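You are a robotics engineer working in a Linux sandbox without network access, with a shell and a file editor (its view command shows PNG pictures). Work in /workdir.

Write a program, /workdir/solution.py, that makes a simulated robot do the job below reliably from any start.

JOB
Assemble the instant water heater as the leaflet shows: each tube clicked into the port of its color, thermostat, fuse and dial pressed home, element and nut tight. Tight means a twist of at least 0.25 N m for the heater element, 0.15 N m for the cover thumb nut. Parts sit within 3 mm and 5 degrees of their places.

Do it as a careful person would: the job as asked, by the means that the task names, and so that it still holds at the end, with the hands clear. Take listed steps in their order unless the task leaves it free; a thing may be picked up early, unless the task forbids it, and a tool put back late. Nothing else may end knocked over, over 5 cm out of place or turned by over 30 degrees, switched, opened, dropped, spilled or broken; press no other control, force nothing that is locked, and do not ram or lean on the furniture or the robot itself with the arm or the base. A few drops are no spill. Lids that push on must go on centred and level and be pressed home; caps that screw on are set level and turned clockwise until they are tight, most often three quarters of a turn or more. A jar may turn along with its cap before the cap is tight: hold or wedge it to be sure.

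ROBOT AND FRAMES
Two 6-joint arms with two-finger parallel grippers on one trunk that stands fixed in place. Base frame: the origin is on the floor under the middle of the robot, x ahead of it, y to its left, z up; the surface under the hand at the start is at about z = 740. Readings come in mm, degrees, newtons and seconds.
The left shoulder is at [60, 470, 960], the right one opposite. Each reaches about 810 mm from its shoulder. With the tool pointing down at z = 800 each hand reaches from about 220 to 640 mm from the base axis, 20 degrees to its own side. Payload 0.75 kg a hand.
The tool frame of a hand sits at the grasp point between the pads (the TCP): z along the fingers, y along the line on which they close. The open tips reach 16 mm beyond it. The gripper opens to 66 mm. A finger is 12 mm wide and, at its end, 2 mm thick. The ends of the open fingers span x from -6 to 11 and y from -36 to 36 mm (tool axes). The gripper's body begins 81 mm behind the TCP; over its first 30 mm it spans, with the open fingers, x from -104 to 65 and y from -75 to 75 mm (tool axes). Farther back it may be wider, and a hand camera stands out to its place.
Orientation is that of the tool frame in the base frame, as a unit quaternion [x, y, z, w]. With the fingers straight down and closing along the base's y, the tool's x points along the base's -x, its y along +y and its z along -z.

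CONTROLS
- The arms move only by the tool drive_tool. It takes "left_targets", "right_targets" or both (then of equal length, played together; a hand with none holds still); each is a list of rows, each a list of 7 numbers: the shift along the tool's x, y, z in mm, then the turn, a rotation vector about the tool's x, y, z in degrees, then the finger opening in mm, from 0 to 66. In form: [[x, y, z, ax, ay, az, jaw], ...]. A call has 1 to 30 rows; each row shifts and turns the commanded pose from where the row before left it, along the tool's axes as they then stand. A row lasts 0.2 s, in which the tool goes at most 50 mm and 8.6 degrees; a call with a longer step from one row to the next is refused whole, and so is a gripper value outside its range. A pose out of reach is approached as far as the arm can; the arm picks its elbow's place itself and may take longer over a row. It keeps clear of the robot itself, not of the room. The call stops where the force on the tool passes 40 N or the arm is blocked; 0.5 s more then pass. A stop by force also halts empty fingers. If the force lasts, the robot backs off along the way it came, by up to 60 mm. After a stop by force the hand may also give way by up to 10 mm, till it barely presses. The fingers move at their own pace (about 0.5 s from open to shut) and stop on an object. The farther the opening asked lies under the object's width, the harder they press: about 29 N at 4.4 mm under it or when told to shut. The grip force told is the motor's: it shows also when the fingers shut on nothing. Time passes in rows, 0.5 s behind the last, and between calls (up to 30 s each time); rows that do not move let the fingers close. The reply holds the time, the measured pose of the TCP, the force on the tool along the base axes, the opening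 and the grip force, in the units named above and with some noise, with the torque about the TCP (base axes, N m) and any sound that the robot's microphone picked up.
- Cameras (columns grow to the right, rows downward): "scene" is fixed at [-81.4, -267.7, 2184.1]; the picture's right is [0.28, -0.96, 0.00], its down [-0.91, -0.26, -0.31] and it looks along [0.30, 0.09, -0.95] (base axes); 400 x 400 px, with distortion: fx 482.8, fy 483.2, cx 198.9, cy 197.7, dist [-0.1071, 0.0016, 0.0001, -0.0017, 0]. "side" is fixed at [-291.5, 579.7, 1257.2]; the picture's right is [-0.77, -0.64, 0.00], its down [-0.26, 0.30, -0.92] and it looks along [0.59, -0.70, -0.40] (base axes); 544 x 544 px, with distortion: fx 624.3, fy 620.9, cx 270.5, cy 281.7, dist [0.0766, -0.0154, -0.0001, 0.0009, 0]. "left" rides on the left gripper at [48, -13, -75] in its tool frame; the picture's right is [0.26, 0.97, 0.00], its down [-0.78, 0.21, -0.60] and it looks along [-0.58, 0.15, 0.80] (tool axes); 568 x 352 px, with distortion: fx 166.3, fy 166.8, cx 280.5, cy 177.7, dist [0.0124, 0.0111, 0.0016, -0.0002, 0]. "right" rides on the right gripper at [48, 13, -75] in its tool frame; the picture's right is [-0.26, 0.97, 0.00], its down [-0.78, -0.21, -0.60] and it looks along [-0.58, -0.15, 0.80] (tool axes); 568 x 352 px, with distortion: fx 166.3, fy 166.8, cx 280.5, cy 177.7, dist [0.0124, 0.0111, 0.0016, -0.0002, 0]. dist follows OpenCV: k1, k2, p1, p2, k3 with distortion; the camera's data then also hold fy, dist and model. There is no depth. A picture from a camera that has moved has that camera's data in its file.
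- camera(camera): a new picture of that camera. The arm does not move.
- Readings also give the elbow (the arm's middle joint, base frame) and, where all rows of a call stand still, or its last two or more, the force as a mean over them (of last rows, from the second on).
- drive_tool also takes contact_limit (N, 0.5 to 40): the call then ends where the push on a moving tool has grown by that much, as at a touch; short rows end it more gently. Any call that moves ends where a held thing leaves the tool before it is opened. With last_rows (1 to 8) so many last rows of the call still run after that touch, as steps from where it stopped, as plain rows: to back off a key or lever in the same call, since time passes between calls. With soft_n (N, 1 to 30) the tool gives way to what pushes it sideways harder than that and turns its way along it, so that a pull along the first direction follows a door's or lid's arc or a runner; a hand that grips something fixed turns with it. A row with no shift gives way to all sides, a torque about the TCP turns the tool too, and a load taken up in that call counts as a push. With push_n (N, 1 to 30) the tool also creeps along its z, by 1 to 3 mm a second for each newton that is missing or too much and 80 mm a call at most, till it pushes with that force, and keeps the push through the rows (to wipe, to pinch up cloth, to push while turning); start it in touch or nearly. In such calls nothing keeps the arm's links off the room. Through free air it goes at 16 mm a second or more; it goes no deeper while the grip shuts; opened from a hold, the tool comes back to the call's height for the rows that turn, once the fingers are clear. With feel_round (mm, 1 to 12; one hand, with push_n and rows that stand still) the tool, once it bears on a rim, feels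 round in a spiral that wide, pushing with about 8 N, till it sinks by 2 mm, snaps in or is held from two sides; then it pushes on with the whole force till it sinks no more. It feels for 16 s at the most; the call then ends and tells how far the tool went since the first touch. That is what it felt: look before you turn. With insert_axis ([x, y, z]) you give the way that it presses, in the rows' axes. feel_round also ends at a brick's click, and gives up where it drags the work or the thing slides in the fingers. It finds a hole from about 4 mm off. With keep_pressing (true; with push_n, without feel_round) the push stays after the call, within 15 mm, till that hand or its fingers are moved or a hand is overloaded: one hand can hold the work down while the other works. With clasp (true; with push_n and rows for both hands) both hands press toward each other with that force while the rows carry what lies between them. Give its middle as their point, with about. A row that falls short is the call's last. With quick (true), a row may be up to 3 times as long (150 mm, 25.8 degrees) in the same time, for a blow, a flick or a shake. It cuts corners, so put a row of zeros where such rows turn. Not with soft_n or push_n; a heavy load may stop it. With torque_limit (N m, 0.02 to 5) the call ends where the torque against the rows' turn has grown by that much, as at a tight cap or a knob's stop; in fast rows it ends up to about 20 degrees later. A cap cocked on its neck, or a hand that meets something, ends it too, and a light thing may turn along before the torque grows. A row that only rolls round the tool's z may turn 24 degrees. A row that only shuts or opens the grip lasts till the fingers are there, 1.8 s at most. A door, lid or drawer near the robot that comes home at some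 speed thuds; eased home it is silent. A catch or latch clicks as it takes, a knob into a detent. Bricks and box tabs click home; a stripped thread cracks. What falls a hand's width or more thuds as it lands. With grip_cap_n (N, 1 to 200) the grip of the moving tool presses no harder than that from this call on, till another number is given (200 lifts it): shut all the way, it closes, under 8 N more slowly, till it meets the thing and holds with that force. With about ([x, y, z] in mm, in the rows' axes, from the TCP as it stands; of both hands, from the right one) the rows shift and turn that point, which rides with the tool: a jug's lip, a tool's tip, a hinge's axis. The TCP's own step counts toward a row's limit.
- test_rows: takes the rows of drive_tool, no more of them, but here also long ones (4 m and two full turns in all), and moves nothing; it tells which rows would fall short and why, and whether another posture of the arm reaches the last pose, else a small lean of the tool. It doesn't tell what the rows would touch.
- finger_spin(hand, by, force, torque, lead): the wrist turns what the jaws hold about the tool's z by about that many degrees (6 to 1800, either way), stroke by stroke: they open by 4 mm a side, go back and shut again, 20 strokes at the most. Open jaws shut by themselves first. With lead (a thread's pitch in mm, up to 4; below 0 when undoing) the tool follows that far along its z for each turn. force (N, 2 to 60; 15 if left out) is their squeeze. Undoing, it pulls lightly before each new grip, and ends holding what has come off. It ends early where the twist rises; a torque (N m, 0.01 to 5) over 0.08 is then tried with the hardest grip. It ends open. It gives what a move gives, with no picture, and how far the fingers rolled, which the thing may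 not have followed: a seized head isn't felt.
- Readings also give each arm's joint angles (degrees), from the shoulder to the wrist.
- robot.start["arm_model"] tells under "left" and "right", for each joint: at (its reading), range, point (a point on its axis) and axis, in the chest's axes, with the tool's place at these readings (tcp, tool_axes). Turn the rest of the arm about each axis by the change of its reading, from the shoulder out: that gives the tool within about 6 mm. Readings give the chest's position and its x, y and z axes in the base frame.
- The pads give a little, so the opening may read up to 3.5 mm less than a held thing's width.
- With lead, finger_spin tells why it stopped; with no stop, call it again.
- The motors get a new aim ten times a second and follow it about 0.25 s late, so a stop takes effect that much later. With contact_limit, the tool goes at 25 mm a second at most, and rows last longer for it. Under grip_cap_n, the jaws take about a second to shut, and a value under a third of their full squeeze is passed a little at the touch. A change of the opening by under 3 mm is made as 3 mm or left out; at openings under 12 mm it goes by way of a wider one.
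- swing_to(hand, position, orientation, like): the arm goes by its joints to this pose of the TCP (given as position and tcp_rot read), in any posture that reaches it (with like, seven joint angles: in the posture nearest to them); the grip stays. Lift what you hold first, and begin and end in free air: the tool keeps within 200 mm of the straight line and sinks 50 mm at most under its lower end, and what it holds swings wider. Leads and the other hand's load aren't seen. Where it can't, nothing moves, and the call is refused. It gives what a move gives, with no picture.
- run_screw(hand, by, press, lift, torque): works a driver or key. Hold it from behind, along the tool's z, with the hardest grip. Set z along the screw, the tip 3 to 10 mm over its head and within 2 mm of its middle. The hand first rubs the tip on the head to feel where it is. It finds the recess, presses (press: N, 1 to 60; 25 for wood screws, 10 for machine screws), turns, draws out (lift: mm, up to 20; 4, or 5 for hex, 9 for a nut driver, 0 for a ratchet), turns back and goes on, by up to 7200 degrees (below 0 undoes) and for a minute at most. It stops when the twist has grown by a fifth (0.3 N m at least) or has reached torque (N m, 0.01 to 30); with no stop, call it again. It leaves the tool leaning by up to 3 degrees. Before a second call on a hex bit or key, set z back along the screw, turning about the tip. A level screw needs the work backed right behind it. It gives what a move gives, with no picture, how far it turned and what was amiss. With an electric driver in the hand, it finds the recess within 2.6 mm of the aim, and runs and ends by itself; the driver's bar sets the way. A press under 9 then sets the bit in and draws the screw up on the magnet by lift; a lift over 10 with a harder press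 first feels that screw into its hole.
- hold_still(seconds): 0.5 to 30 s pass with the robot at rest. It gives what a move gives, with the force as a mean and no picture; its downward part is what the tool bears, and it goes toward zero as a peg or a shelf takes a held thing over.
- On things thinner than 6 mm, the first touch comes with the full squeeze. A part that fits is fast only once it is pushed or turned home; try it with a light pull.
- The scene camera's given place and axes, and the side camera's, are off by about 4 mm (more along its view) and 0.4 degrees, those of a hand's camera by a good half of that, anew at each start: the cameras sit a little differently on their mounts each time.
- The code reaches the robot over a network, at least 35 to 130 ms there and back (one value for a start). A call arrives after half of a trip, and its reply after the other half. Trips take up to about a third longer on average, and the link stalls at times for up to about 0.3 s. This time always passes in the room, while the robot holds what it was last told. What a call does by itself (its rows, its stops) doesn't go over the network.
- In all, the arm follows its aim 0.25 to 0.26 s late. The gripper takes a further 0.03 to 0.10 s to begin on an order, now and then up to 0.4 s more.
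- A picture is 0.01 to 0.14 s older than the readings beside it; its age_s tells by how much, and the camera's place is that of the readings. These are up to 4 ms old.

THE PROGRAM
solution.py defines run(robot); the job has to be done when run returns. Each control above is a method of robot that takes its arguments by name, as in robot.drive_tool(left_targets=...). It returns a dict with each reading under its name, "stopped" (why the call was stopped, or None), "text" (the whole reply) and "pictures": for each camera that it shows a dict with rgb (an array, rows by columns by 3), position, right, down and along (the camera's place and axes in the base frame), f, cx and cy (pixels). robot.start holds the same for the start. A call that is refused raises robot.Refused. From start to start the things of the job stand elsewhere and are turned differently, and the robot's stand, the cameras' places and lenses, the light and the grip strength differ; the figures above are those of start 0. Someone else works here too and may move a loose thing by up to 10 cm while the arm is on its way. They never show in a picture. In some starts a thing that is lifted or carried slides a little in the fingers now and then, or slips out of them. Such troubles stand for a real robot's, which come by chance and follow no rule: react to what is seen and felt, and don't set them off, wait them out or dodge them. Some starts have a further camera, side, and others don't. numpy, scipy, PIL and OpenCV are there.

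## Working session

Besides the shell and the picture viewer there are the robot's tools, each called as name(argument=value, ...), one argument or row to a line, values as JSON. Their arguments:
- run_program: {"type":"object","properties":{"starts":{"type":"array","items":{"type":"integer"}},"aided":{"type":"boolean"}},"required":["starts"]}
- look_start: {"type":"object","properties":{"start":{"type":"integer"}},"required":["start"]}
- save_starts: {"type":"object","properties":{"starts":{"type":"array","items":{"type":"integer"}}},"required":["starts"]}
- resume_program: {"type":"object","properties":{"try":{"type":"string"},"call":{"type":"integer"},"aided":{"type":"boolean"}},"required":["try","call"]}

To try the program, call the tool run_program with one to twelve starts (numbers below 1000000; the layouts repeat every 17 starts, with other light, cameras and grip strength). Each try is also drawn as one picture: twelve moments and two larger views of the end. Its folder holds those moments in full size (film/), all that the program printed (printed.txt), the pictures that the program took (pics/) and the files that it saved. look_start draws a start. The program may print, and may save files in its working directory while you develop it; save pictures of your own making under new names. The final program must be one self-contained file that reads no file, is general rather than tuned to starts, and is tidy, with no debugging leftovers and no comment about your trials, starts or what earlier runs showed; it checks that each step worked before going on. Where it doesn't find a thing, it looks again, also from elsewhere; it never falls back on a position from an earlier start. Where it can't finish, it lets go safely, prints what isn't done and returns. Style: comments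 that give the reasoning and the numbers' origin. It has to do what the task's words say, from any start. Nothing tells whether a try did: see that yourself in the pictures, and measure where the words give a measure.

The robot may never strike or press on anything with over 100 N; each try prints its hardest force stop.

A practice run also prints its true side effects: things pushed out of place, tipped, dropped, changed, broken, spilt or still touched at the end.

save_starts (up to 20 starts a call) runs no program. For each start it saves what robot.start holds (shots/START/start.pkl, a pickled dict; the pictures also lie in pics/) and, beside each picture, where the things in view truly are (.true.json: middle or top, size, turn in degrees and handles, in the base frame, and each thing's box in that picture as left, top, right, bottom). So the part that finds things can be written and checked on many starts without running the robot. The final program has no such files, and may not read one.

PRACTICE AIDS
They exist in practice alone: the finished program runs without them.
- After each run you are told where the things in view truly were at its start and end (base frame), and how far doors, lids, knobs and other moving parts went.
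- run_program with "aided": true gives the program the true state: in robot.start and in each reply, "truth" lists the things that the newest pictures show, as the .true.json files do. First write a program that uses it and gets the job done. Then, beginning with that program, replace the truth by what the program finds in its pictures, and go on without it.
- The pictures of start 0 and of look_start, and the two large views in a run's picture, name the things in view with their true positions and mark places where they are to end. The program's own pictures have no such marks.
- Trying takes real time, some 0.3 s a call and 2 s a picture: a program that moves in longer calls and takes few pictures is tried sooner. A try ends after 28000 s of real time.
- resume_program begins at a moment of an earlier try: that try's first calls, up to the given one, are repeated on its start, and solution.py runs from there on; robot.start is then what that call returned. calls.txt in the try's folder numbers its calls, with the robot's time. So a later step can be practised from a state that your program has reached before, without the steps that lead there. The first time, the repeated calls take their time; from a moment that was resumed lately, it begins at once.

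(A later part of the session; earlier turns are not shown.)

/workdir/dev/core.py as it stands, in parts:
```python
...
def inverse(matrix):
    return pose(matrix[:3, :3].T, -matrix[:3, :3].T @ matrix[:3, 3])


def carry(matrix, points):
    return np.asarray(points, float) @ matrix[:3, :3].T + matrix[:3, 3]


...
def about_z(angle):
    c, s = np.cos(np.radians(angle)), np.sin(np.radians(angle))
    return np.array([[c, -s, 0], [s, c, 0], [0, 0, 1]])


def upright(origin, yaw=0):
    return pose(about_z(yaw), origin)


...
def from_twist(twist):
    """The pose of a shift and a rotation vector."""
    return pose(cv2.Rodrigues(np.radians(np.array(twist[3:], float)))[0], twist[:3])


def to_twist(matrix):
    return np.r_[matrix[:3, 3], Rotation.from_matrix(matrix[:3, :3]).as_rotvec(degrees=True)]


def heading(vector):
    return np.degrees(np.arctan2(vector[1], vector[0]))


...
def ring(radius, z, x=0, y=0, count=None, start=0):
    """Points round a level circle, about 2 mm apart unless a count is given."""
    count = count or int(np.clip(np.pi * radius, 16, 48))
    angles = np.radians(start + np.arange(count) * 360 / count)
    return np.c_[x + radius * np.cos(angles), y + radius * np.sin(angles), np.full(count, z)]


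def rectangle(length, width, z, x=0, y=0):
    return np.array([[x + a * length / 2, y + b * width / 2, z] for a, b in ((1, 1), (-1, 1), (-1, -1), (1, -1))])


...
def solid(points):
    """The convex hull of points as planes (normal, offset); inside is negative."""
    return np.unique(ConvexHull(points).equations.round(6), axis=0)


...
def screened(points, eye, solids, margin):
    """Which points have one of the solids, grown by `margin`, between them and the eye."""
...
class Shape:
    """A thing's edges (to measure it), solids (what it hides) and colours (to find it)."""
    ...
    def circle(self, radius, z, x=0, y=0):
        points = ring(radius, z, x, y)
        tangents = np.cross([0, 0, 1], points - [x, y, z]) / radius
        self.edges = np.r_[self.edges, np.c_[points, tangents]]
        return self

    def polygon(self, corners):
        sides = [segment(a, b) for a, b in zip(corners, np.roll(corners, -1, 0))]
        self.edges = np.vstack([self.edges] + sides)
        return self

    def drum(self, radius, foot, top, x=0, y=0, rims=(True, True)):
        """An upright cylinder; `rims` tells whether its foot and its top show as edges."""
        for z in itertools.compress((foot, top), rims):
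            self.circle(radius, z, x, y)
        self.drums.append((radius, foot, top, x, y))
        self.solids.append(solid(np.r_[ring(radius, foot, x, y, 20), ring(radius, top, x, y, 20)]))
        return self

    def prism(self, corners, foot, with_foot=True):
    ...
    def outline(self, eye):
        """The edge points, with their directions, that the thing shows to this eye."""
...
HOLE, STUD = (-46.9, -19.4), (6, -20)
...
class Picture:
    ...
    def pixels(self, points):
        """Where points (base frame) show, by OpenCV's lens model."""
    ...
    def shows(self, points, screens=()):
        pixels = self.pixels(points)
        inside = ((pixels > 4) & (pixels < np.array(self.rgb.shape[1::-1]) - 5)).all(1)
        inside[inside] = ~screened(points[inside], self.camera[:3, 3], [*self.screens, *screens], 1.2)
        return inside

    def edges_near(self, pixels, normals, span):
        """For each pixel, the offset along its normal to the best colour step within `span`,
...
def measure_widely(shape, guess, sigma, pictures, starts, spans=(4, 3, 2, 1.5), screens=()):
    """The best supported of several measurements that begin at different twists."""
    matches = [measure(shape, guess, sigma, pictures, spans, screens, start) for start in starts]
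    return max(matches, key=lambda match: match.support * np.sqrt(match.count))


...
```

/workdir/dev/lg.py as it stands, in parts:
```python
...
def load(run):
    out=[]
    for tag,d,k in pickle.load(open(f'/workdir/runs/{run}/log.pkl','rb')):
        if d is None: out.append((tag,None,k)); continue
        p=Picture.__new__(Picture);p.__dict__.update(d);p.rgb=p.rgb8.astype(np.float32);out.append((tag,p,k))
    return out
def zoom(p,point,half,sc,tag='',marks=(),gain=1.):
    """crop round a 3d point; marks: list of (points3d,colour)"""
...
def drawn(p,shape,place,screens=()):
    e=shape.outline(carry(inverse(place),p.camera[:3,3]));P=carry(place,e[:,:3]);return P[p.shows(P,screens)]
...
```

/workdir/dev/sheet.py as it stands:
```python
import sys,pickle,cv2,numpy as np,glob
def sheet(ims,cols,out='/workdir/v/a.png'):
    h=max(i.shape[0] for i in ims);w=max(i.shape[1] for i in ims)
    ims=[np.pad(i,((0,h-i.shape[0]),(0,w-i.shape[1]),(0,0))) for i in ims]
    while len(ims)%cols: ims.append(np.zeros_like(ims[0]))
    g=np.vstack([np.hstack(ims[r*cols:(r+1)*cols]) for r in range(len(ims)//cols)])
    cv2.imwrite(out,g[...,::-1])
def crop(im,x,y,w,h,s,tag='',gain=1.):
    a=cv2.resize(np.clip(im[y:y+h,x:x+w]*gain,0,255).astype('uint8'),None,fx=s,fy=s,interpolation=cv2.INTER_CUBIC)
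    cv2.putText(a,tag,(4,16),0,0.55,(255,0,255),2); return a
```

View /workdir/v/a.png

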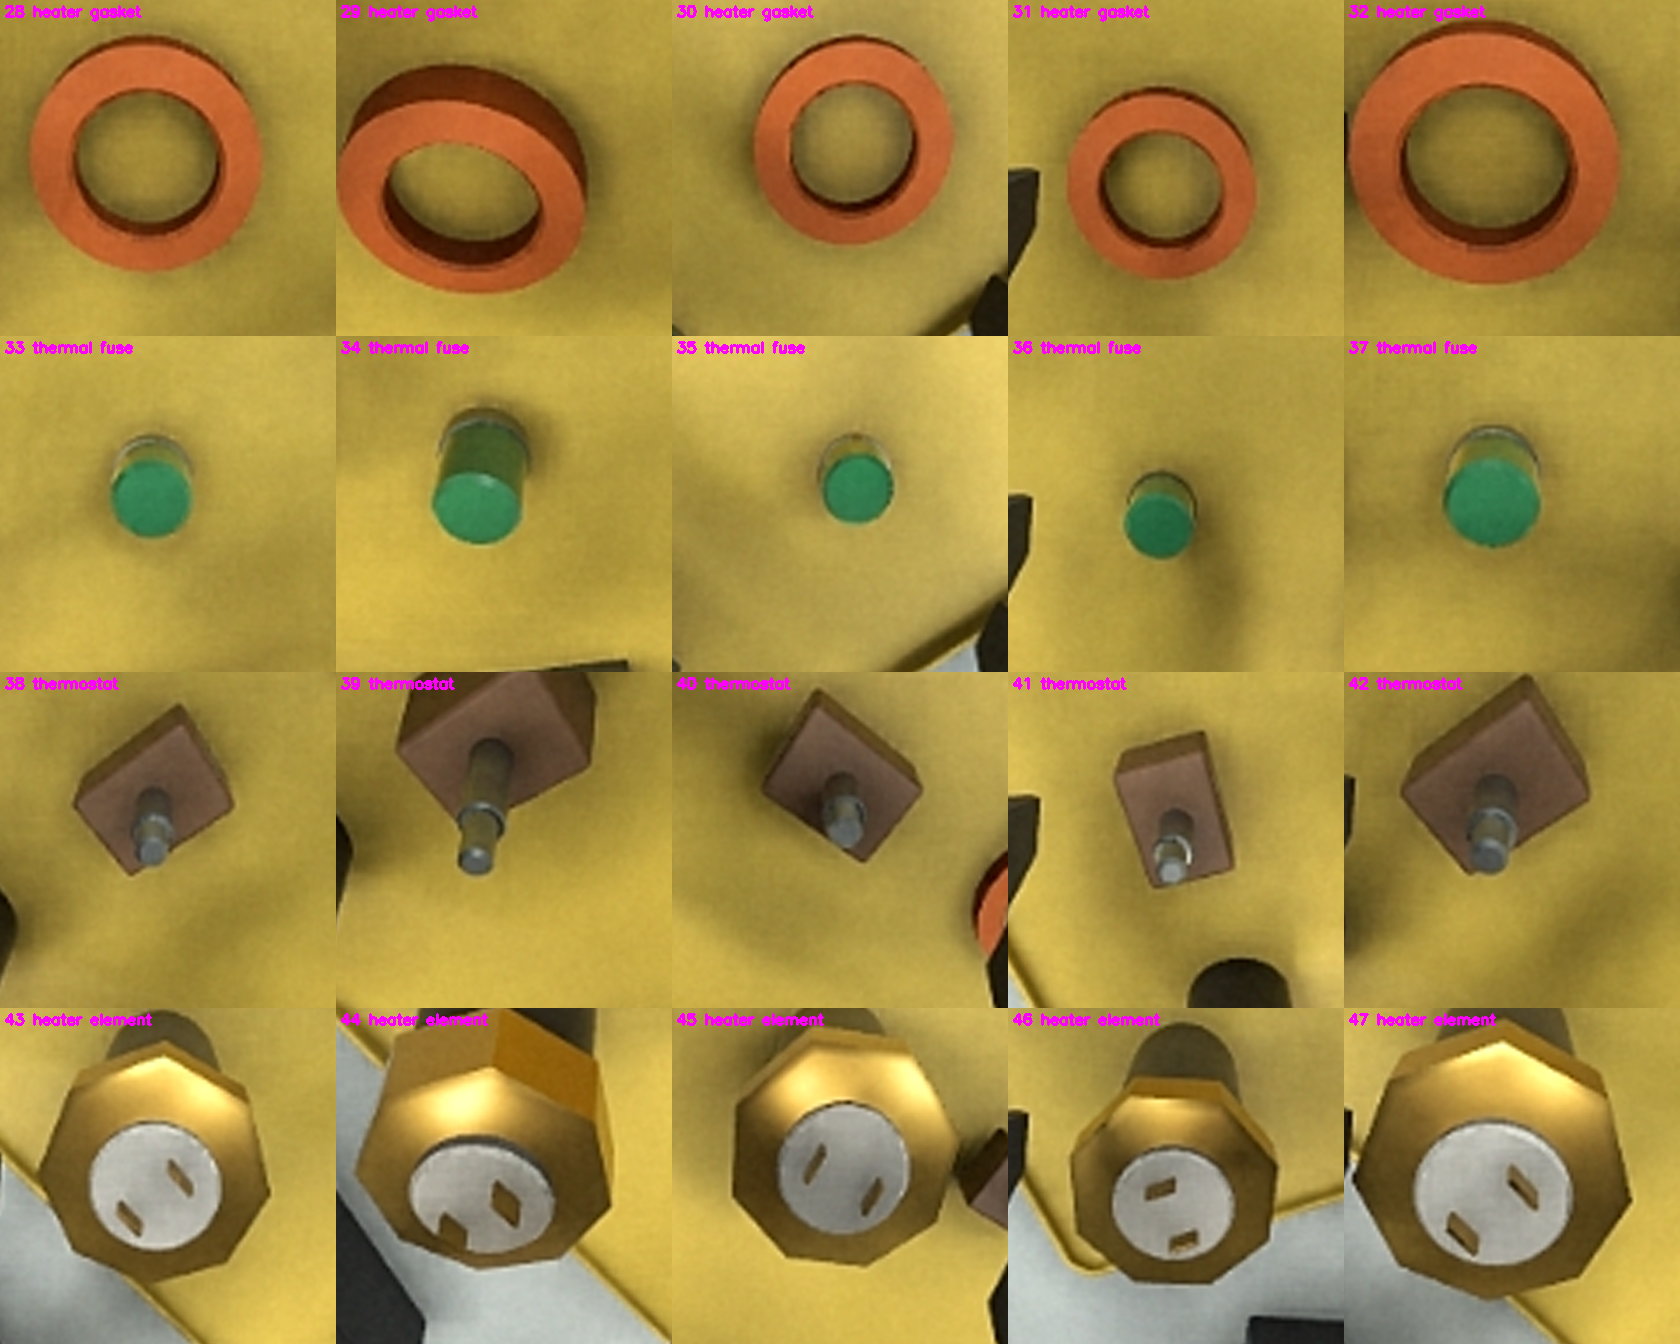

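View /workdir/v/b.png

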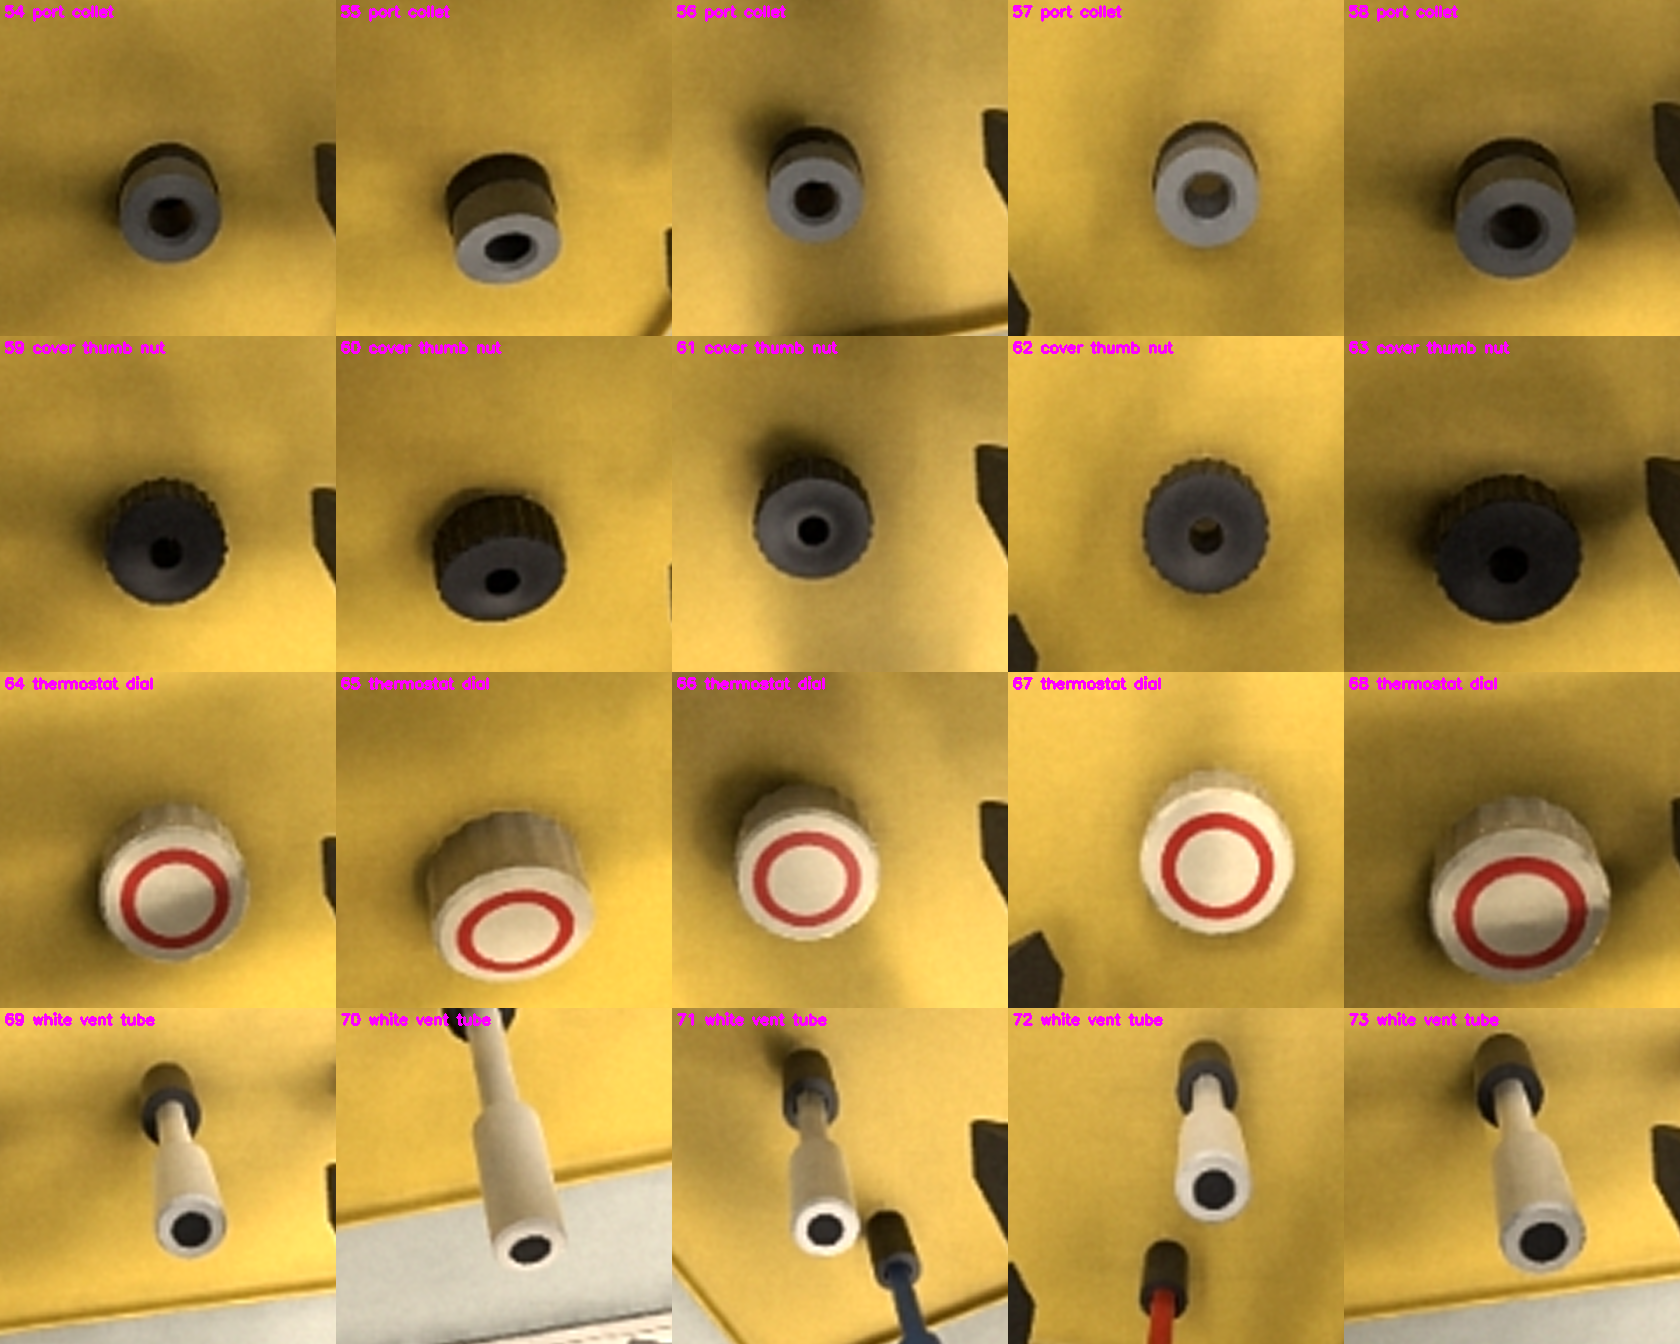

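```bash
cd /workdir && cat > dev/t1.py <<'EOF'
from lg import *
L=load('007_start12')
ims=[]
XY=dict(hole=HOLE,bracket=(52,-5),ring=(52,-43),port=(-55,48))
for i,(tag,p,k) in enumerate(L):
    if 'case' in k:
        ims.append(zoom(p,carry(k['case'],[*XY[tag],3]),44,4,f'{i} {tag}',gain=1.))
sheet(ims,4)
sheet([crop(p.rgb,0,0,568,352,1.4,str(i)) for i,(tag,p,k) in enumerate(L) if tag=='wiring cover'],2,'v/b.png')
EOF
python3 dev/t1.py
```

```text
(no output)
```

View /workdir/v/a.png

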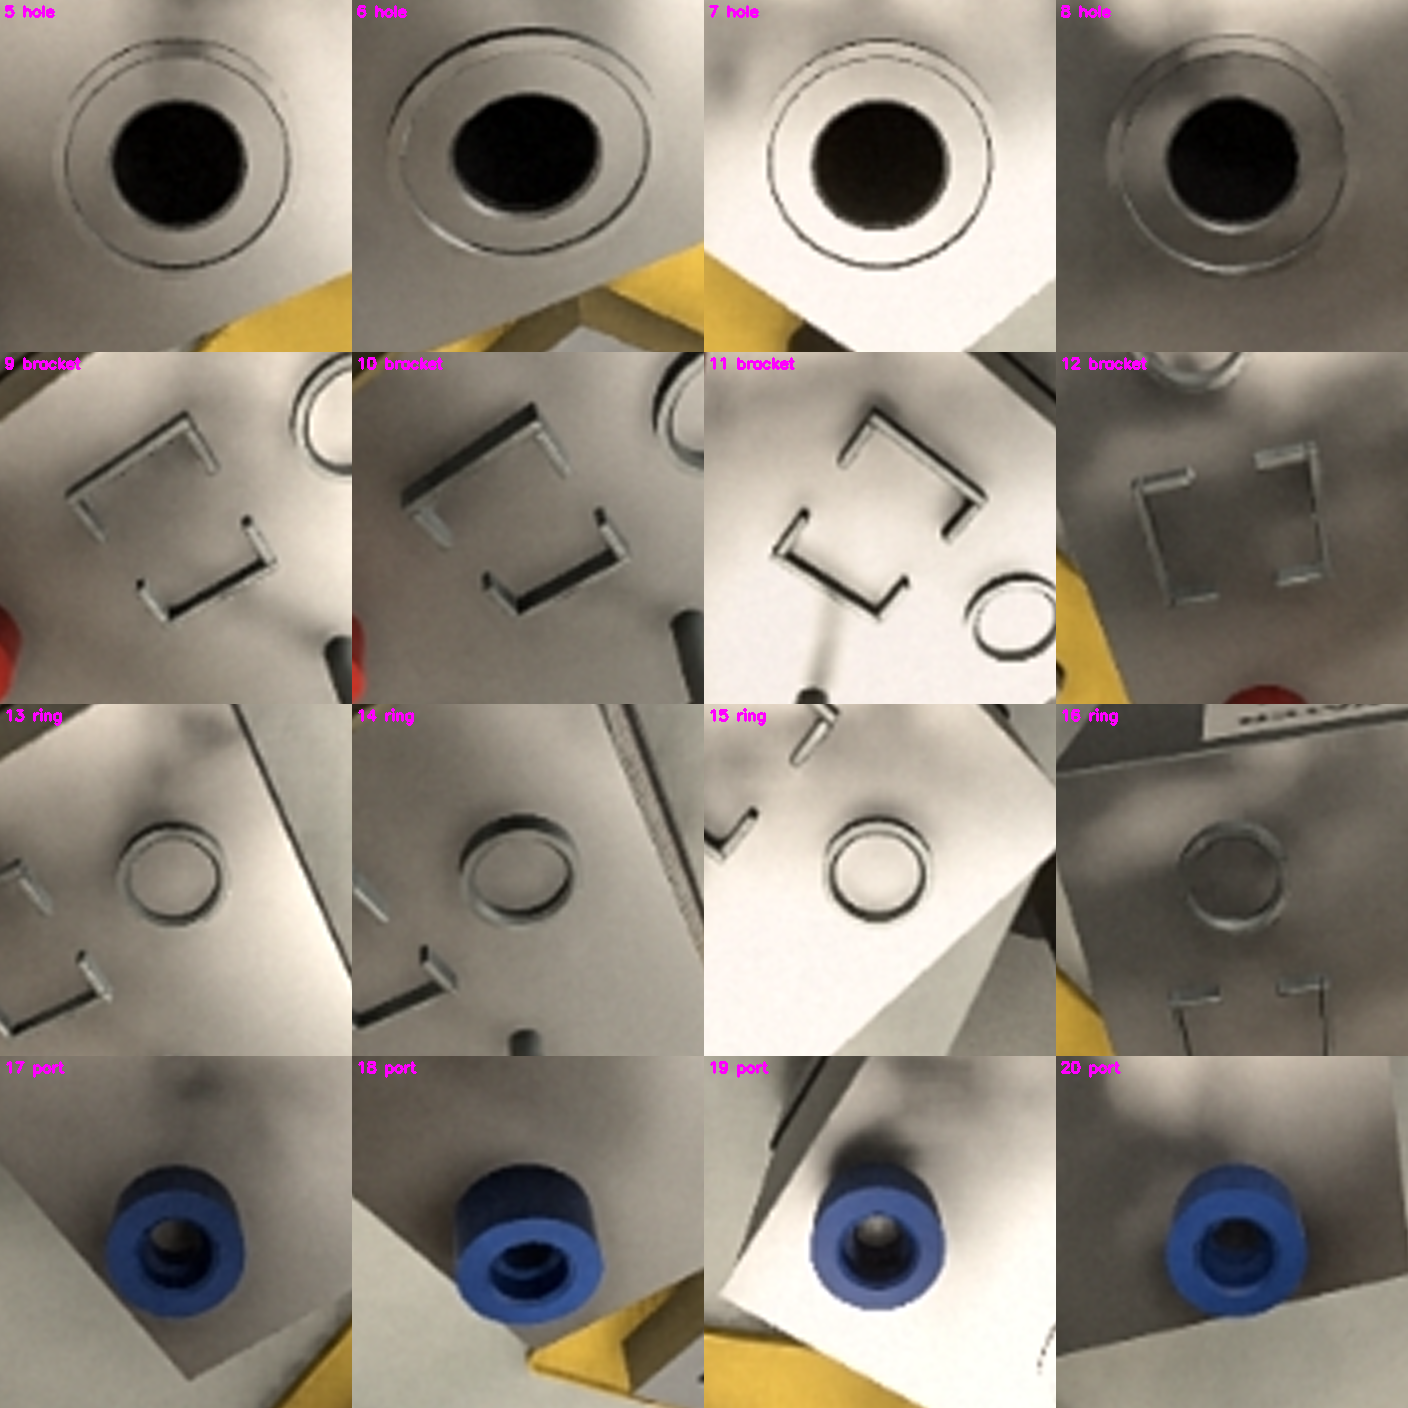

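View /workdir/v/b.png

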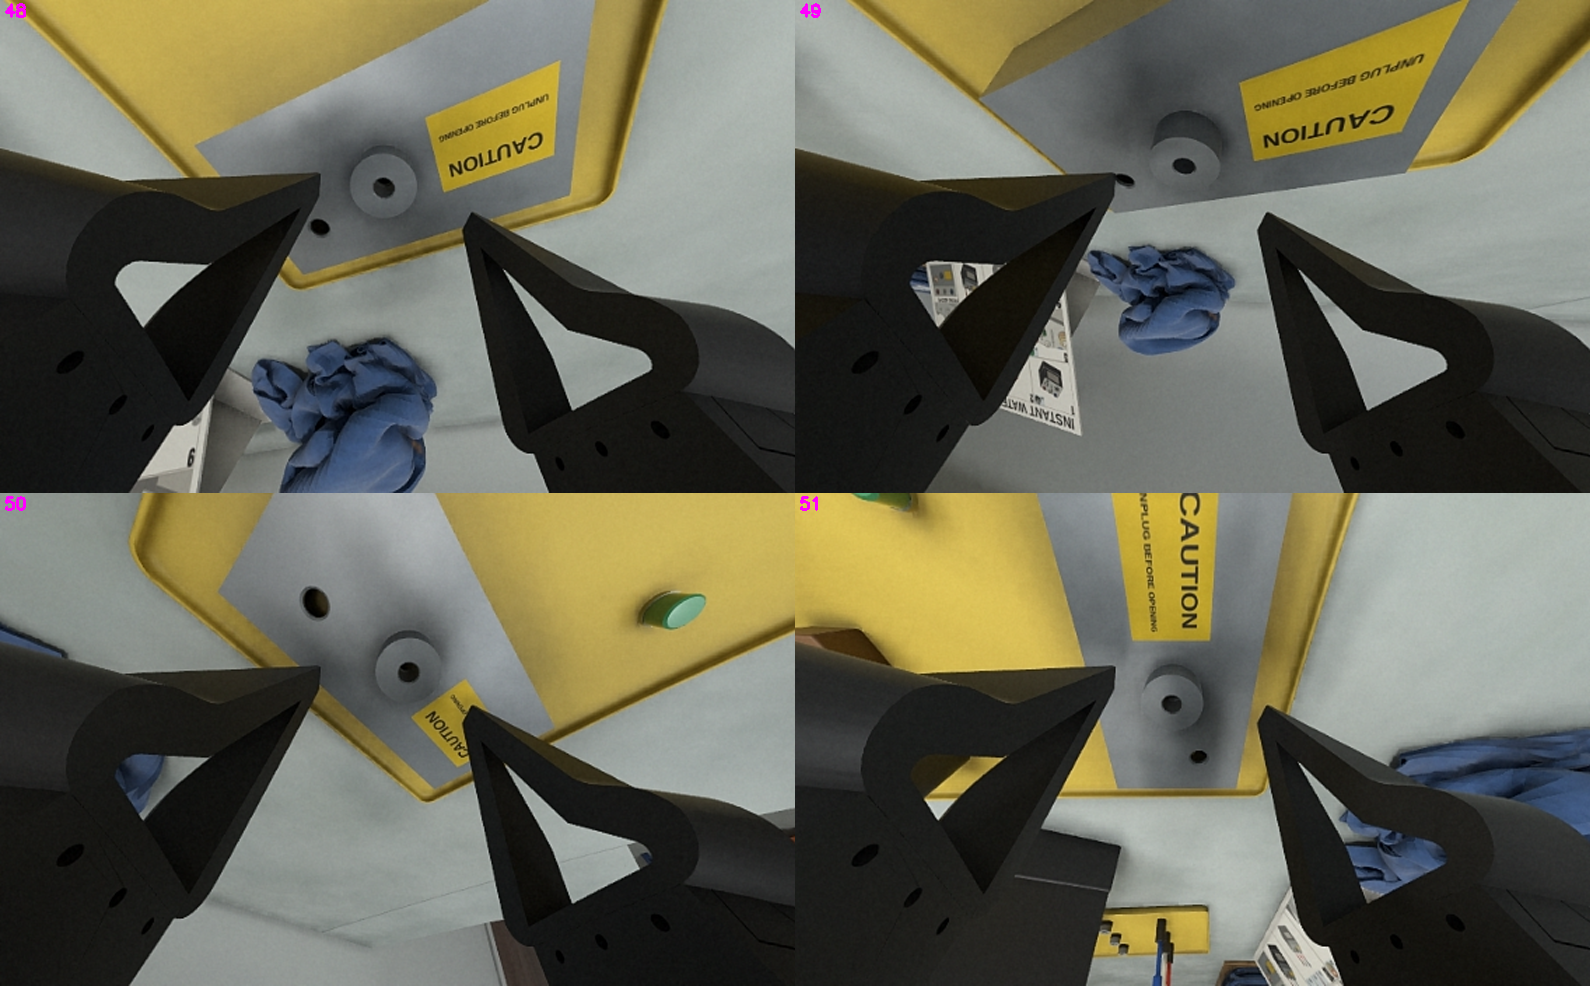

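```bash
cd /workdir && cat > dev/gfit.py <<'EOF'
from lg import *
def gfit(pics,make,g0,free,place,spans=(6,4,3,2,1.5,1.5),vs=(0.4,0.1),ps=(20,20,5,.01,.01,5),screens=(),verbose=True,percam=True):
    """make(g)->Shape. joint fit of geometry, place and small camera corrections"""
    g=dict(g0);n=len(pics);cams=np.zeros((n,6));tw=np.zeros(6);C0=[p.camera.copy() for p in pics]
    def pts(g,eye,keepidx=None):
        sh=make(g);so=sh.solids;sh.solids=[];e=sh.outline(eye);return e,so
    for span in spans:
        obs=[]
        for p,c,c0 in zip(pics,cams,C0):
            P=place@from_twist(tw)@from_twist(c);eye=carry(inverse(P),c0[:3,3]);e,so=pts(g,eye)
            ok=~screened(e[:,:3],eye,so,-.15);W=carry(P,e[:,:3]);ok&=p.shows(W,screens)
            u=p.pixels(W);a=p.pixels(carry(P,e[:,:3]+.1*e[:,3:]))-u;nn=a[:,::-1]*[-1,1]/np.linalg.norm(a,axis=1)[:,None]
            i=np.where(ok)[0];o,s=p.edges_near(u[i],nn[i],span);q=s>8
            obs.append((eye,i[q],(u[i]+o[:,None]*nn[i])[q],nn[i][q],len(e)))
        def res(x,E=None):
            gg=dict(g,**dict(zip(free,x[6*n+6:])));r=[]
            for k,(p,(eye,i,s,nn,m)) in enumerate(zip(pics,obs)):
                e=pts(gg,eye)[0] if E is None else E[k]
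                if len(e)!=m: e=pts(g,eye)[0]
                r.append(((p.pixels(carry(place@from_twist(x[:6])@from_twist(x[6+6*k:12+6*k]),e[i,:3]))-s)*nn).sum(1))
            return np.concatenate(r)
        x=np.r_[tw,cams.ravel(),[g[k] for k in free]]
        sig=np.r_[ps,np.tile([vs[0]]*3+[vs[1]]*3,n),np.full(len(free),5.)];x0=np.r_[np.zeros(6*n+6),[g0[k] for k in free]]
        E=[pts(g,o[0])[0] for o in obs]
        r=res(x,E);J=np.array([(res(x+1e-3*e,E if j<6*n+6 else None)-r)/1e-3 for j,e in enumerate(np.eye(len(x)))]).T
        for it in range(4):
            w=1/(1+(4*r/span)**2)/.5**2;H=J.T@(w[:,None]*J)+np.diag(1/sig**2)
            d=np.linalg.solve(H,J.T@(w*r)+(x-x0)/sig**2);x=x-d;r=r-J@d
        tw=x[:6];cams=x[6:6*n+6].reshape(n,6);g.update(zip(free,x[6*n+6:]))
    sd=np.sqrt(np.diag(np.linalg.inv(H)))
    P=place@from_twist(tw)
    if verbose: print('n',len(r),'mad %.2f'%np.median(abs(r)),'place',P[:3,3],'yaw %.1f'%heading(P[:3,0]),' '.join('%s=%.2f(%.2f)'%(k,g[k],s) for k,s in zip(free,sd[6*n+6:])))
    return g,P,[P@from_twist(c) for c in cams]
def show(pics,shape,Ps,z,half,sc,gain=1.2):
    return [zoom(p,carry(P,[0,0,z]),half,sc,marks=[(drawn(p,shape,P),(0,255,0))],gain=gain) for p,P in zip(pics,Ps)]
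EOF
cat > dev/t1.py <<'EOF'
from gfit import *
L=load('007_start12')
def octo(R,z): return ring(R,z,count=8)
def gasket(g): 
    s=Shape().drum(g['R'],0,g['h']).circle(g['r'],g['h']); s.solids=[solid(np.r_[ring(g['R'],0),ring(g['R'],g['h'])])]; return s
def fuse(g): return Shape().drum(g['R'],g['b'],g['h'],rims=(False,True)).drum(g['B'],0,g['b'])
def thermo(g): return Shape().prism(rectangle(g['l'],g['w'],g['b']),0).drum(g['r1'],g['b'],g['h1']).drum(g['r2'],g['h1'],g['h'],rims=(False,True))
def elem(g): return Shape().prism(octo(g['R'],g['t']),g['b']).circle(g['r'],g['w']).drum(g['S'],0,60,rims=(True,False))
def collet(g): return Shape().drum(g['R'],g['b'],g['h']).circle(g['r'],g['h']).drum(g['S'],0,g['b'],rims=(True,False))
def nut(g): return Shape().drum(g['R'],0,g['h']).circle(g['r'],g['h2'])
def dial(g): return Shape().drum(g['R'],0,g['b'],rims=(True,False)).circle(g['R2'],g['h']).circle(g['r1'],g['h']).circle(g['r2'],g['h'])
def tube(g): return Shape().drum(g['R'],g['b'],g['h']).circle(g['r'],g['h']).drum(g['s'],g['sh'],g['b'],rims=(False,False)).drum(g['S'],0,g['sh'])
def cover(g): return Shape().prism(rectangle(g['l'],g['w'],g['t'],g['cx'],g['cy']),0).drum(g['R'],g['t'],g['h']).circle(g['r'],g['h']).circle(g['r2'],g['t'],g['x2'],g['y2']).polygon(rectangle(g['ll'],g['lw'],g['t'],g['lx'],g['ly']))
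M={'heater gasket':(gasket,dict(R=21,r=14,h=8),4),'thermal fuse':(fuse,dict(R=7,B=8,b=2,h=16),8),'thermostat':(thermo,dict(l=30,w=22,b=21,r1=3.5,h1=36,r2=2.6,h=45),30),
'heater element':(elem,dict(R=22,t=82,b=72,r=11,w=84,S=15),80),'port collet':(collet,dict(R=9.5,b=6,h=14,r=4.5,S=10),8),'cover thumb nut':(nut,dict(R=12,h=12,r=3.5,h2=12),6),
'thermostat dial':(dial,dict(R=15,b=12,R2=14,h=14,r1=10.5,r2=8),7),'white vent tube':(tube,dict(R=7,b=70,h=100,r=3.5,s=4.5,sh=30,S=8.5),80),
'wiring cover':(cover,dict(l=162,w=86,t=35,cx=-6,cy=0,R=13.5,h=49,r=4.5,r2=4.5,x2=46,y2=15,ll=60,lw=36,lx=-50,ly=0),35)}
ims=[]
for nm,(mk,g0,zc) in M.items():
    it=[(p,k) for tag,p,k in L if tag==nm];pics=[p for p,k in it];t=it[0][1]['t']
    c=np.array(t['centre'][:2]);s=np.array([60,-470]);c=s+about_z(1.35)[:2,:2]@(c-s)
    P=upright([*c,744],t['yaw']+1.35)
    if nm=='wiring cover': P=P@upright([6,0,0])
    m=measure_widely(mk(g0),P,(10,10,3,0,0,10),pics,[(x,y,0,0,0,0) for x in(-4,0,4) for y in(-4,0,4)],(6,4,3,2))
    print(nm,round(m.support,2),to_twist(inverse(P)@m.place))
    free=[k for k in g0 if k!='h'] if nm!='wiring cover' else list(g0)
    g,P,Ps=gfit(pics,mk,g0,free,m.place,spans=(4,3,2,2,1.5) if nm!='wiring cover' else (10,8,6,4,3,2,1.5),ps=(20,20,5,.01,.01,5))
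    if nm=='wiring cover': sheet(show(pics,mk(g),Ps,zc,200,1.5),2,'v/b.png')
    else: ims+=show(pics[1:2]+pics[4:],mk(g),Ps[1:2]+Ps[4:],zc,52,4)
sheet(ims,4)
EOF
python3 dev/t1.py
```

```text
heater gasket 0.55 [ 4.62  7.62 -1.32 -0.   -0.    0.04]
n 516 mad 0.11 place [336.41 225.27 743.56] yaw -87.5 R=21.17(0.10) r=14.54(0.07)
thermal fuse 0.54 [ 5.83  7.27 -1.32  0.   -0.   -0.01]
n 314 mad 0.23 place [410.95 226.76 742.23] yaw -87.6 R=7.42(0.04) B=7.83(0.06) b=2.00(5.00)
thermostat 0.51 [ 4.56  7.25 -1.53  0.    0.    0.33]
n 764 mad 0.20 place [342.69 155.46 743.17] yaw -88.8 l=29.52(0.13) w=21.42(0.10) b=20.39(0.13) r1=4.18(0.04) h1=36.56(0.23) r2=3.02(0.04)
heater element 0.39 [ 3.61  5.92  3.6  -0.    0.   -0.6 ]
n 980 mad 0.09 place [344.2   86.   743.43] yaw -89.1 R=22.17(0.10) t=86.45(0.56) b=73.17(0.53) r=12.02(0.06) w=89.69(0.57) S=17.25(0.08)
port collet 0.61 [ 2.39  4.9   1.97 -0.    0.   -0.12]
n 429 mad 0.17 place [ 402.93 -314.09  745.65] yaw -85.0 R=10.14(0.05) b=6.00(5.00) r=4.27(0.07) S=10.70(0.07)
cover thumb nut 0.65 [ 1.44  4.83  2.08  0.   -0.   -0.02]
n 399 mad 0.28 place [ 324.92 -340.97  747.04] yaw -84.7 R=11.97(0.06) r=3.38(0.05) h2=11.61(0.12)
thermostat dial 0.68 [ 2.07  4.38  2.75  0.   -0.   -0.12]
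n 651 mad 0.13 place [ 333.94 -440.54  747.13] yaw -84.7 R=14.82(0.08) b=12.00(5.00) R2=14.03(0.06) r1=10.87(0.05) r2=8.04(0.05)
white vent tube 0.74 [ 1.99  3.91  3.43  0.   -0.    0.07]
n 835 mad 0.14 place [ 508.1  -374.1   747.24] yaw -84.5 R=6.99(0.03) b=70.00(5.00) r=3.84(0.05) s=4.10(0.04) sh=30.00(5.00) S=8.48(0.04)
wiring cover 0.4 [ 5.54  6.08 -0.15 -0.    0.   -1.43]
n 1153 mad 0.11 place [527.45 153.18 742.54] yaw -89.0 l=164.11(0.71) w=86.84(0.38) t=35.65(0.39) cx=-6.49(0.08) cy=-0.19(0.05) R=15.20(0.07) h=49.55(0.43) r=4.88(0.06) r2=5.41(0.07) x2=45.69(0.23) y2=14.10(0.12) ll=53.18(0.24) lw=36.55(0.17) lx=-52.92(0.24) ly=0.03(0.05)
```

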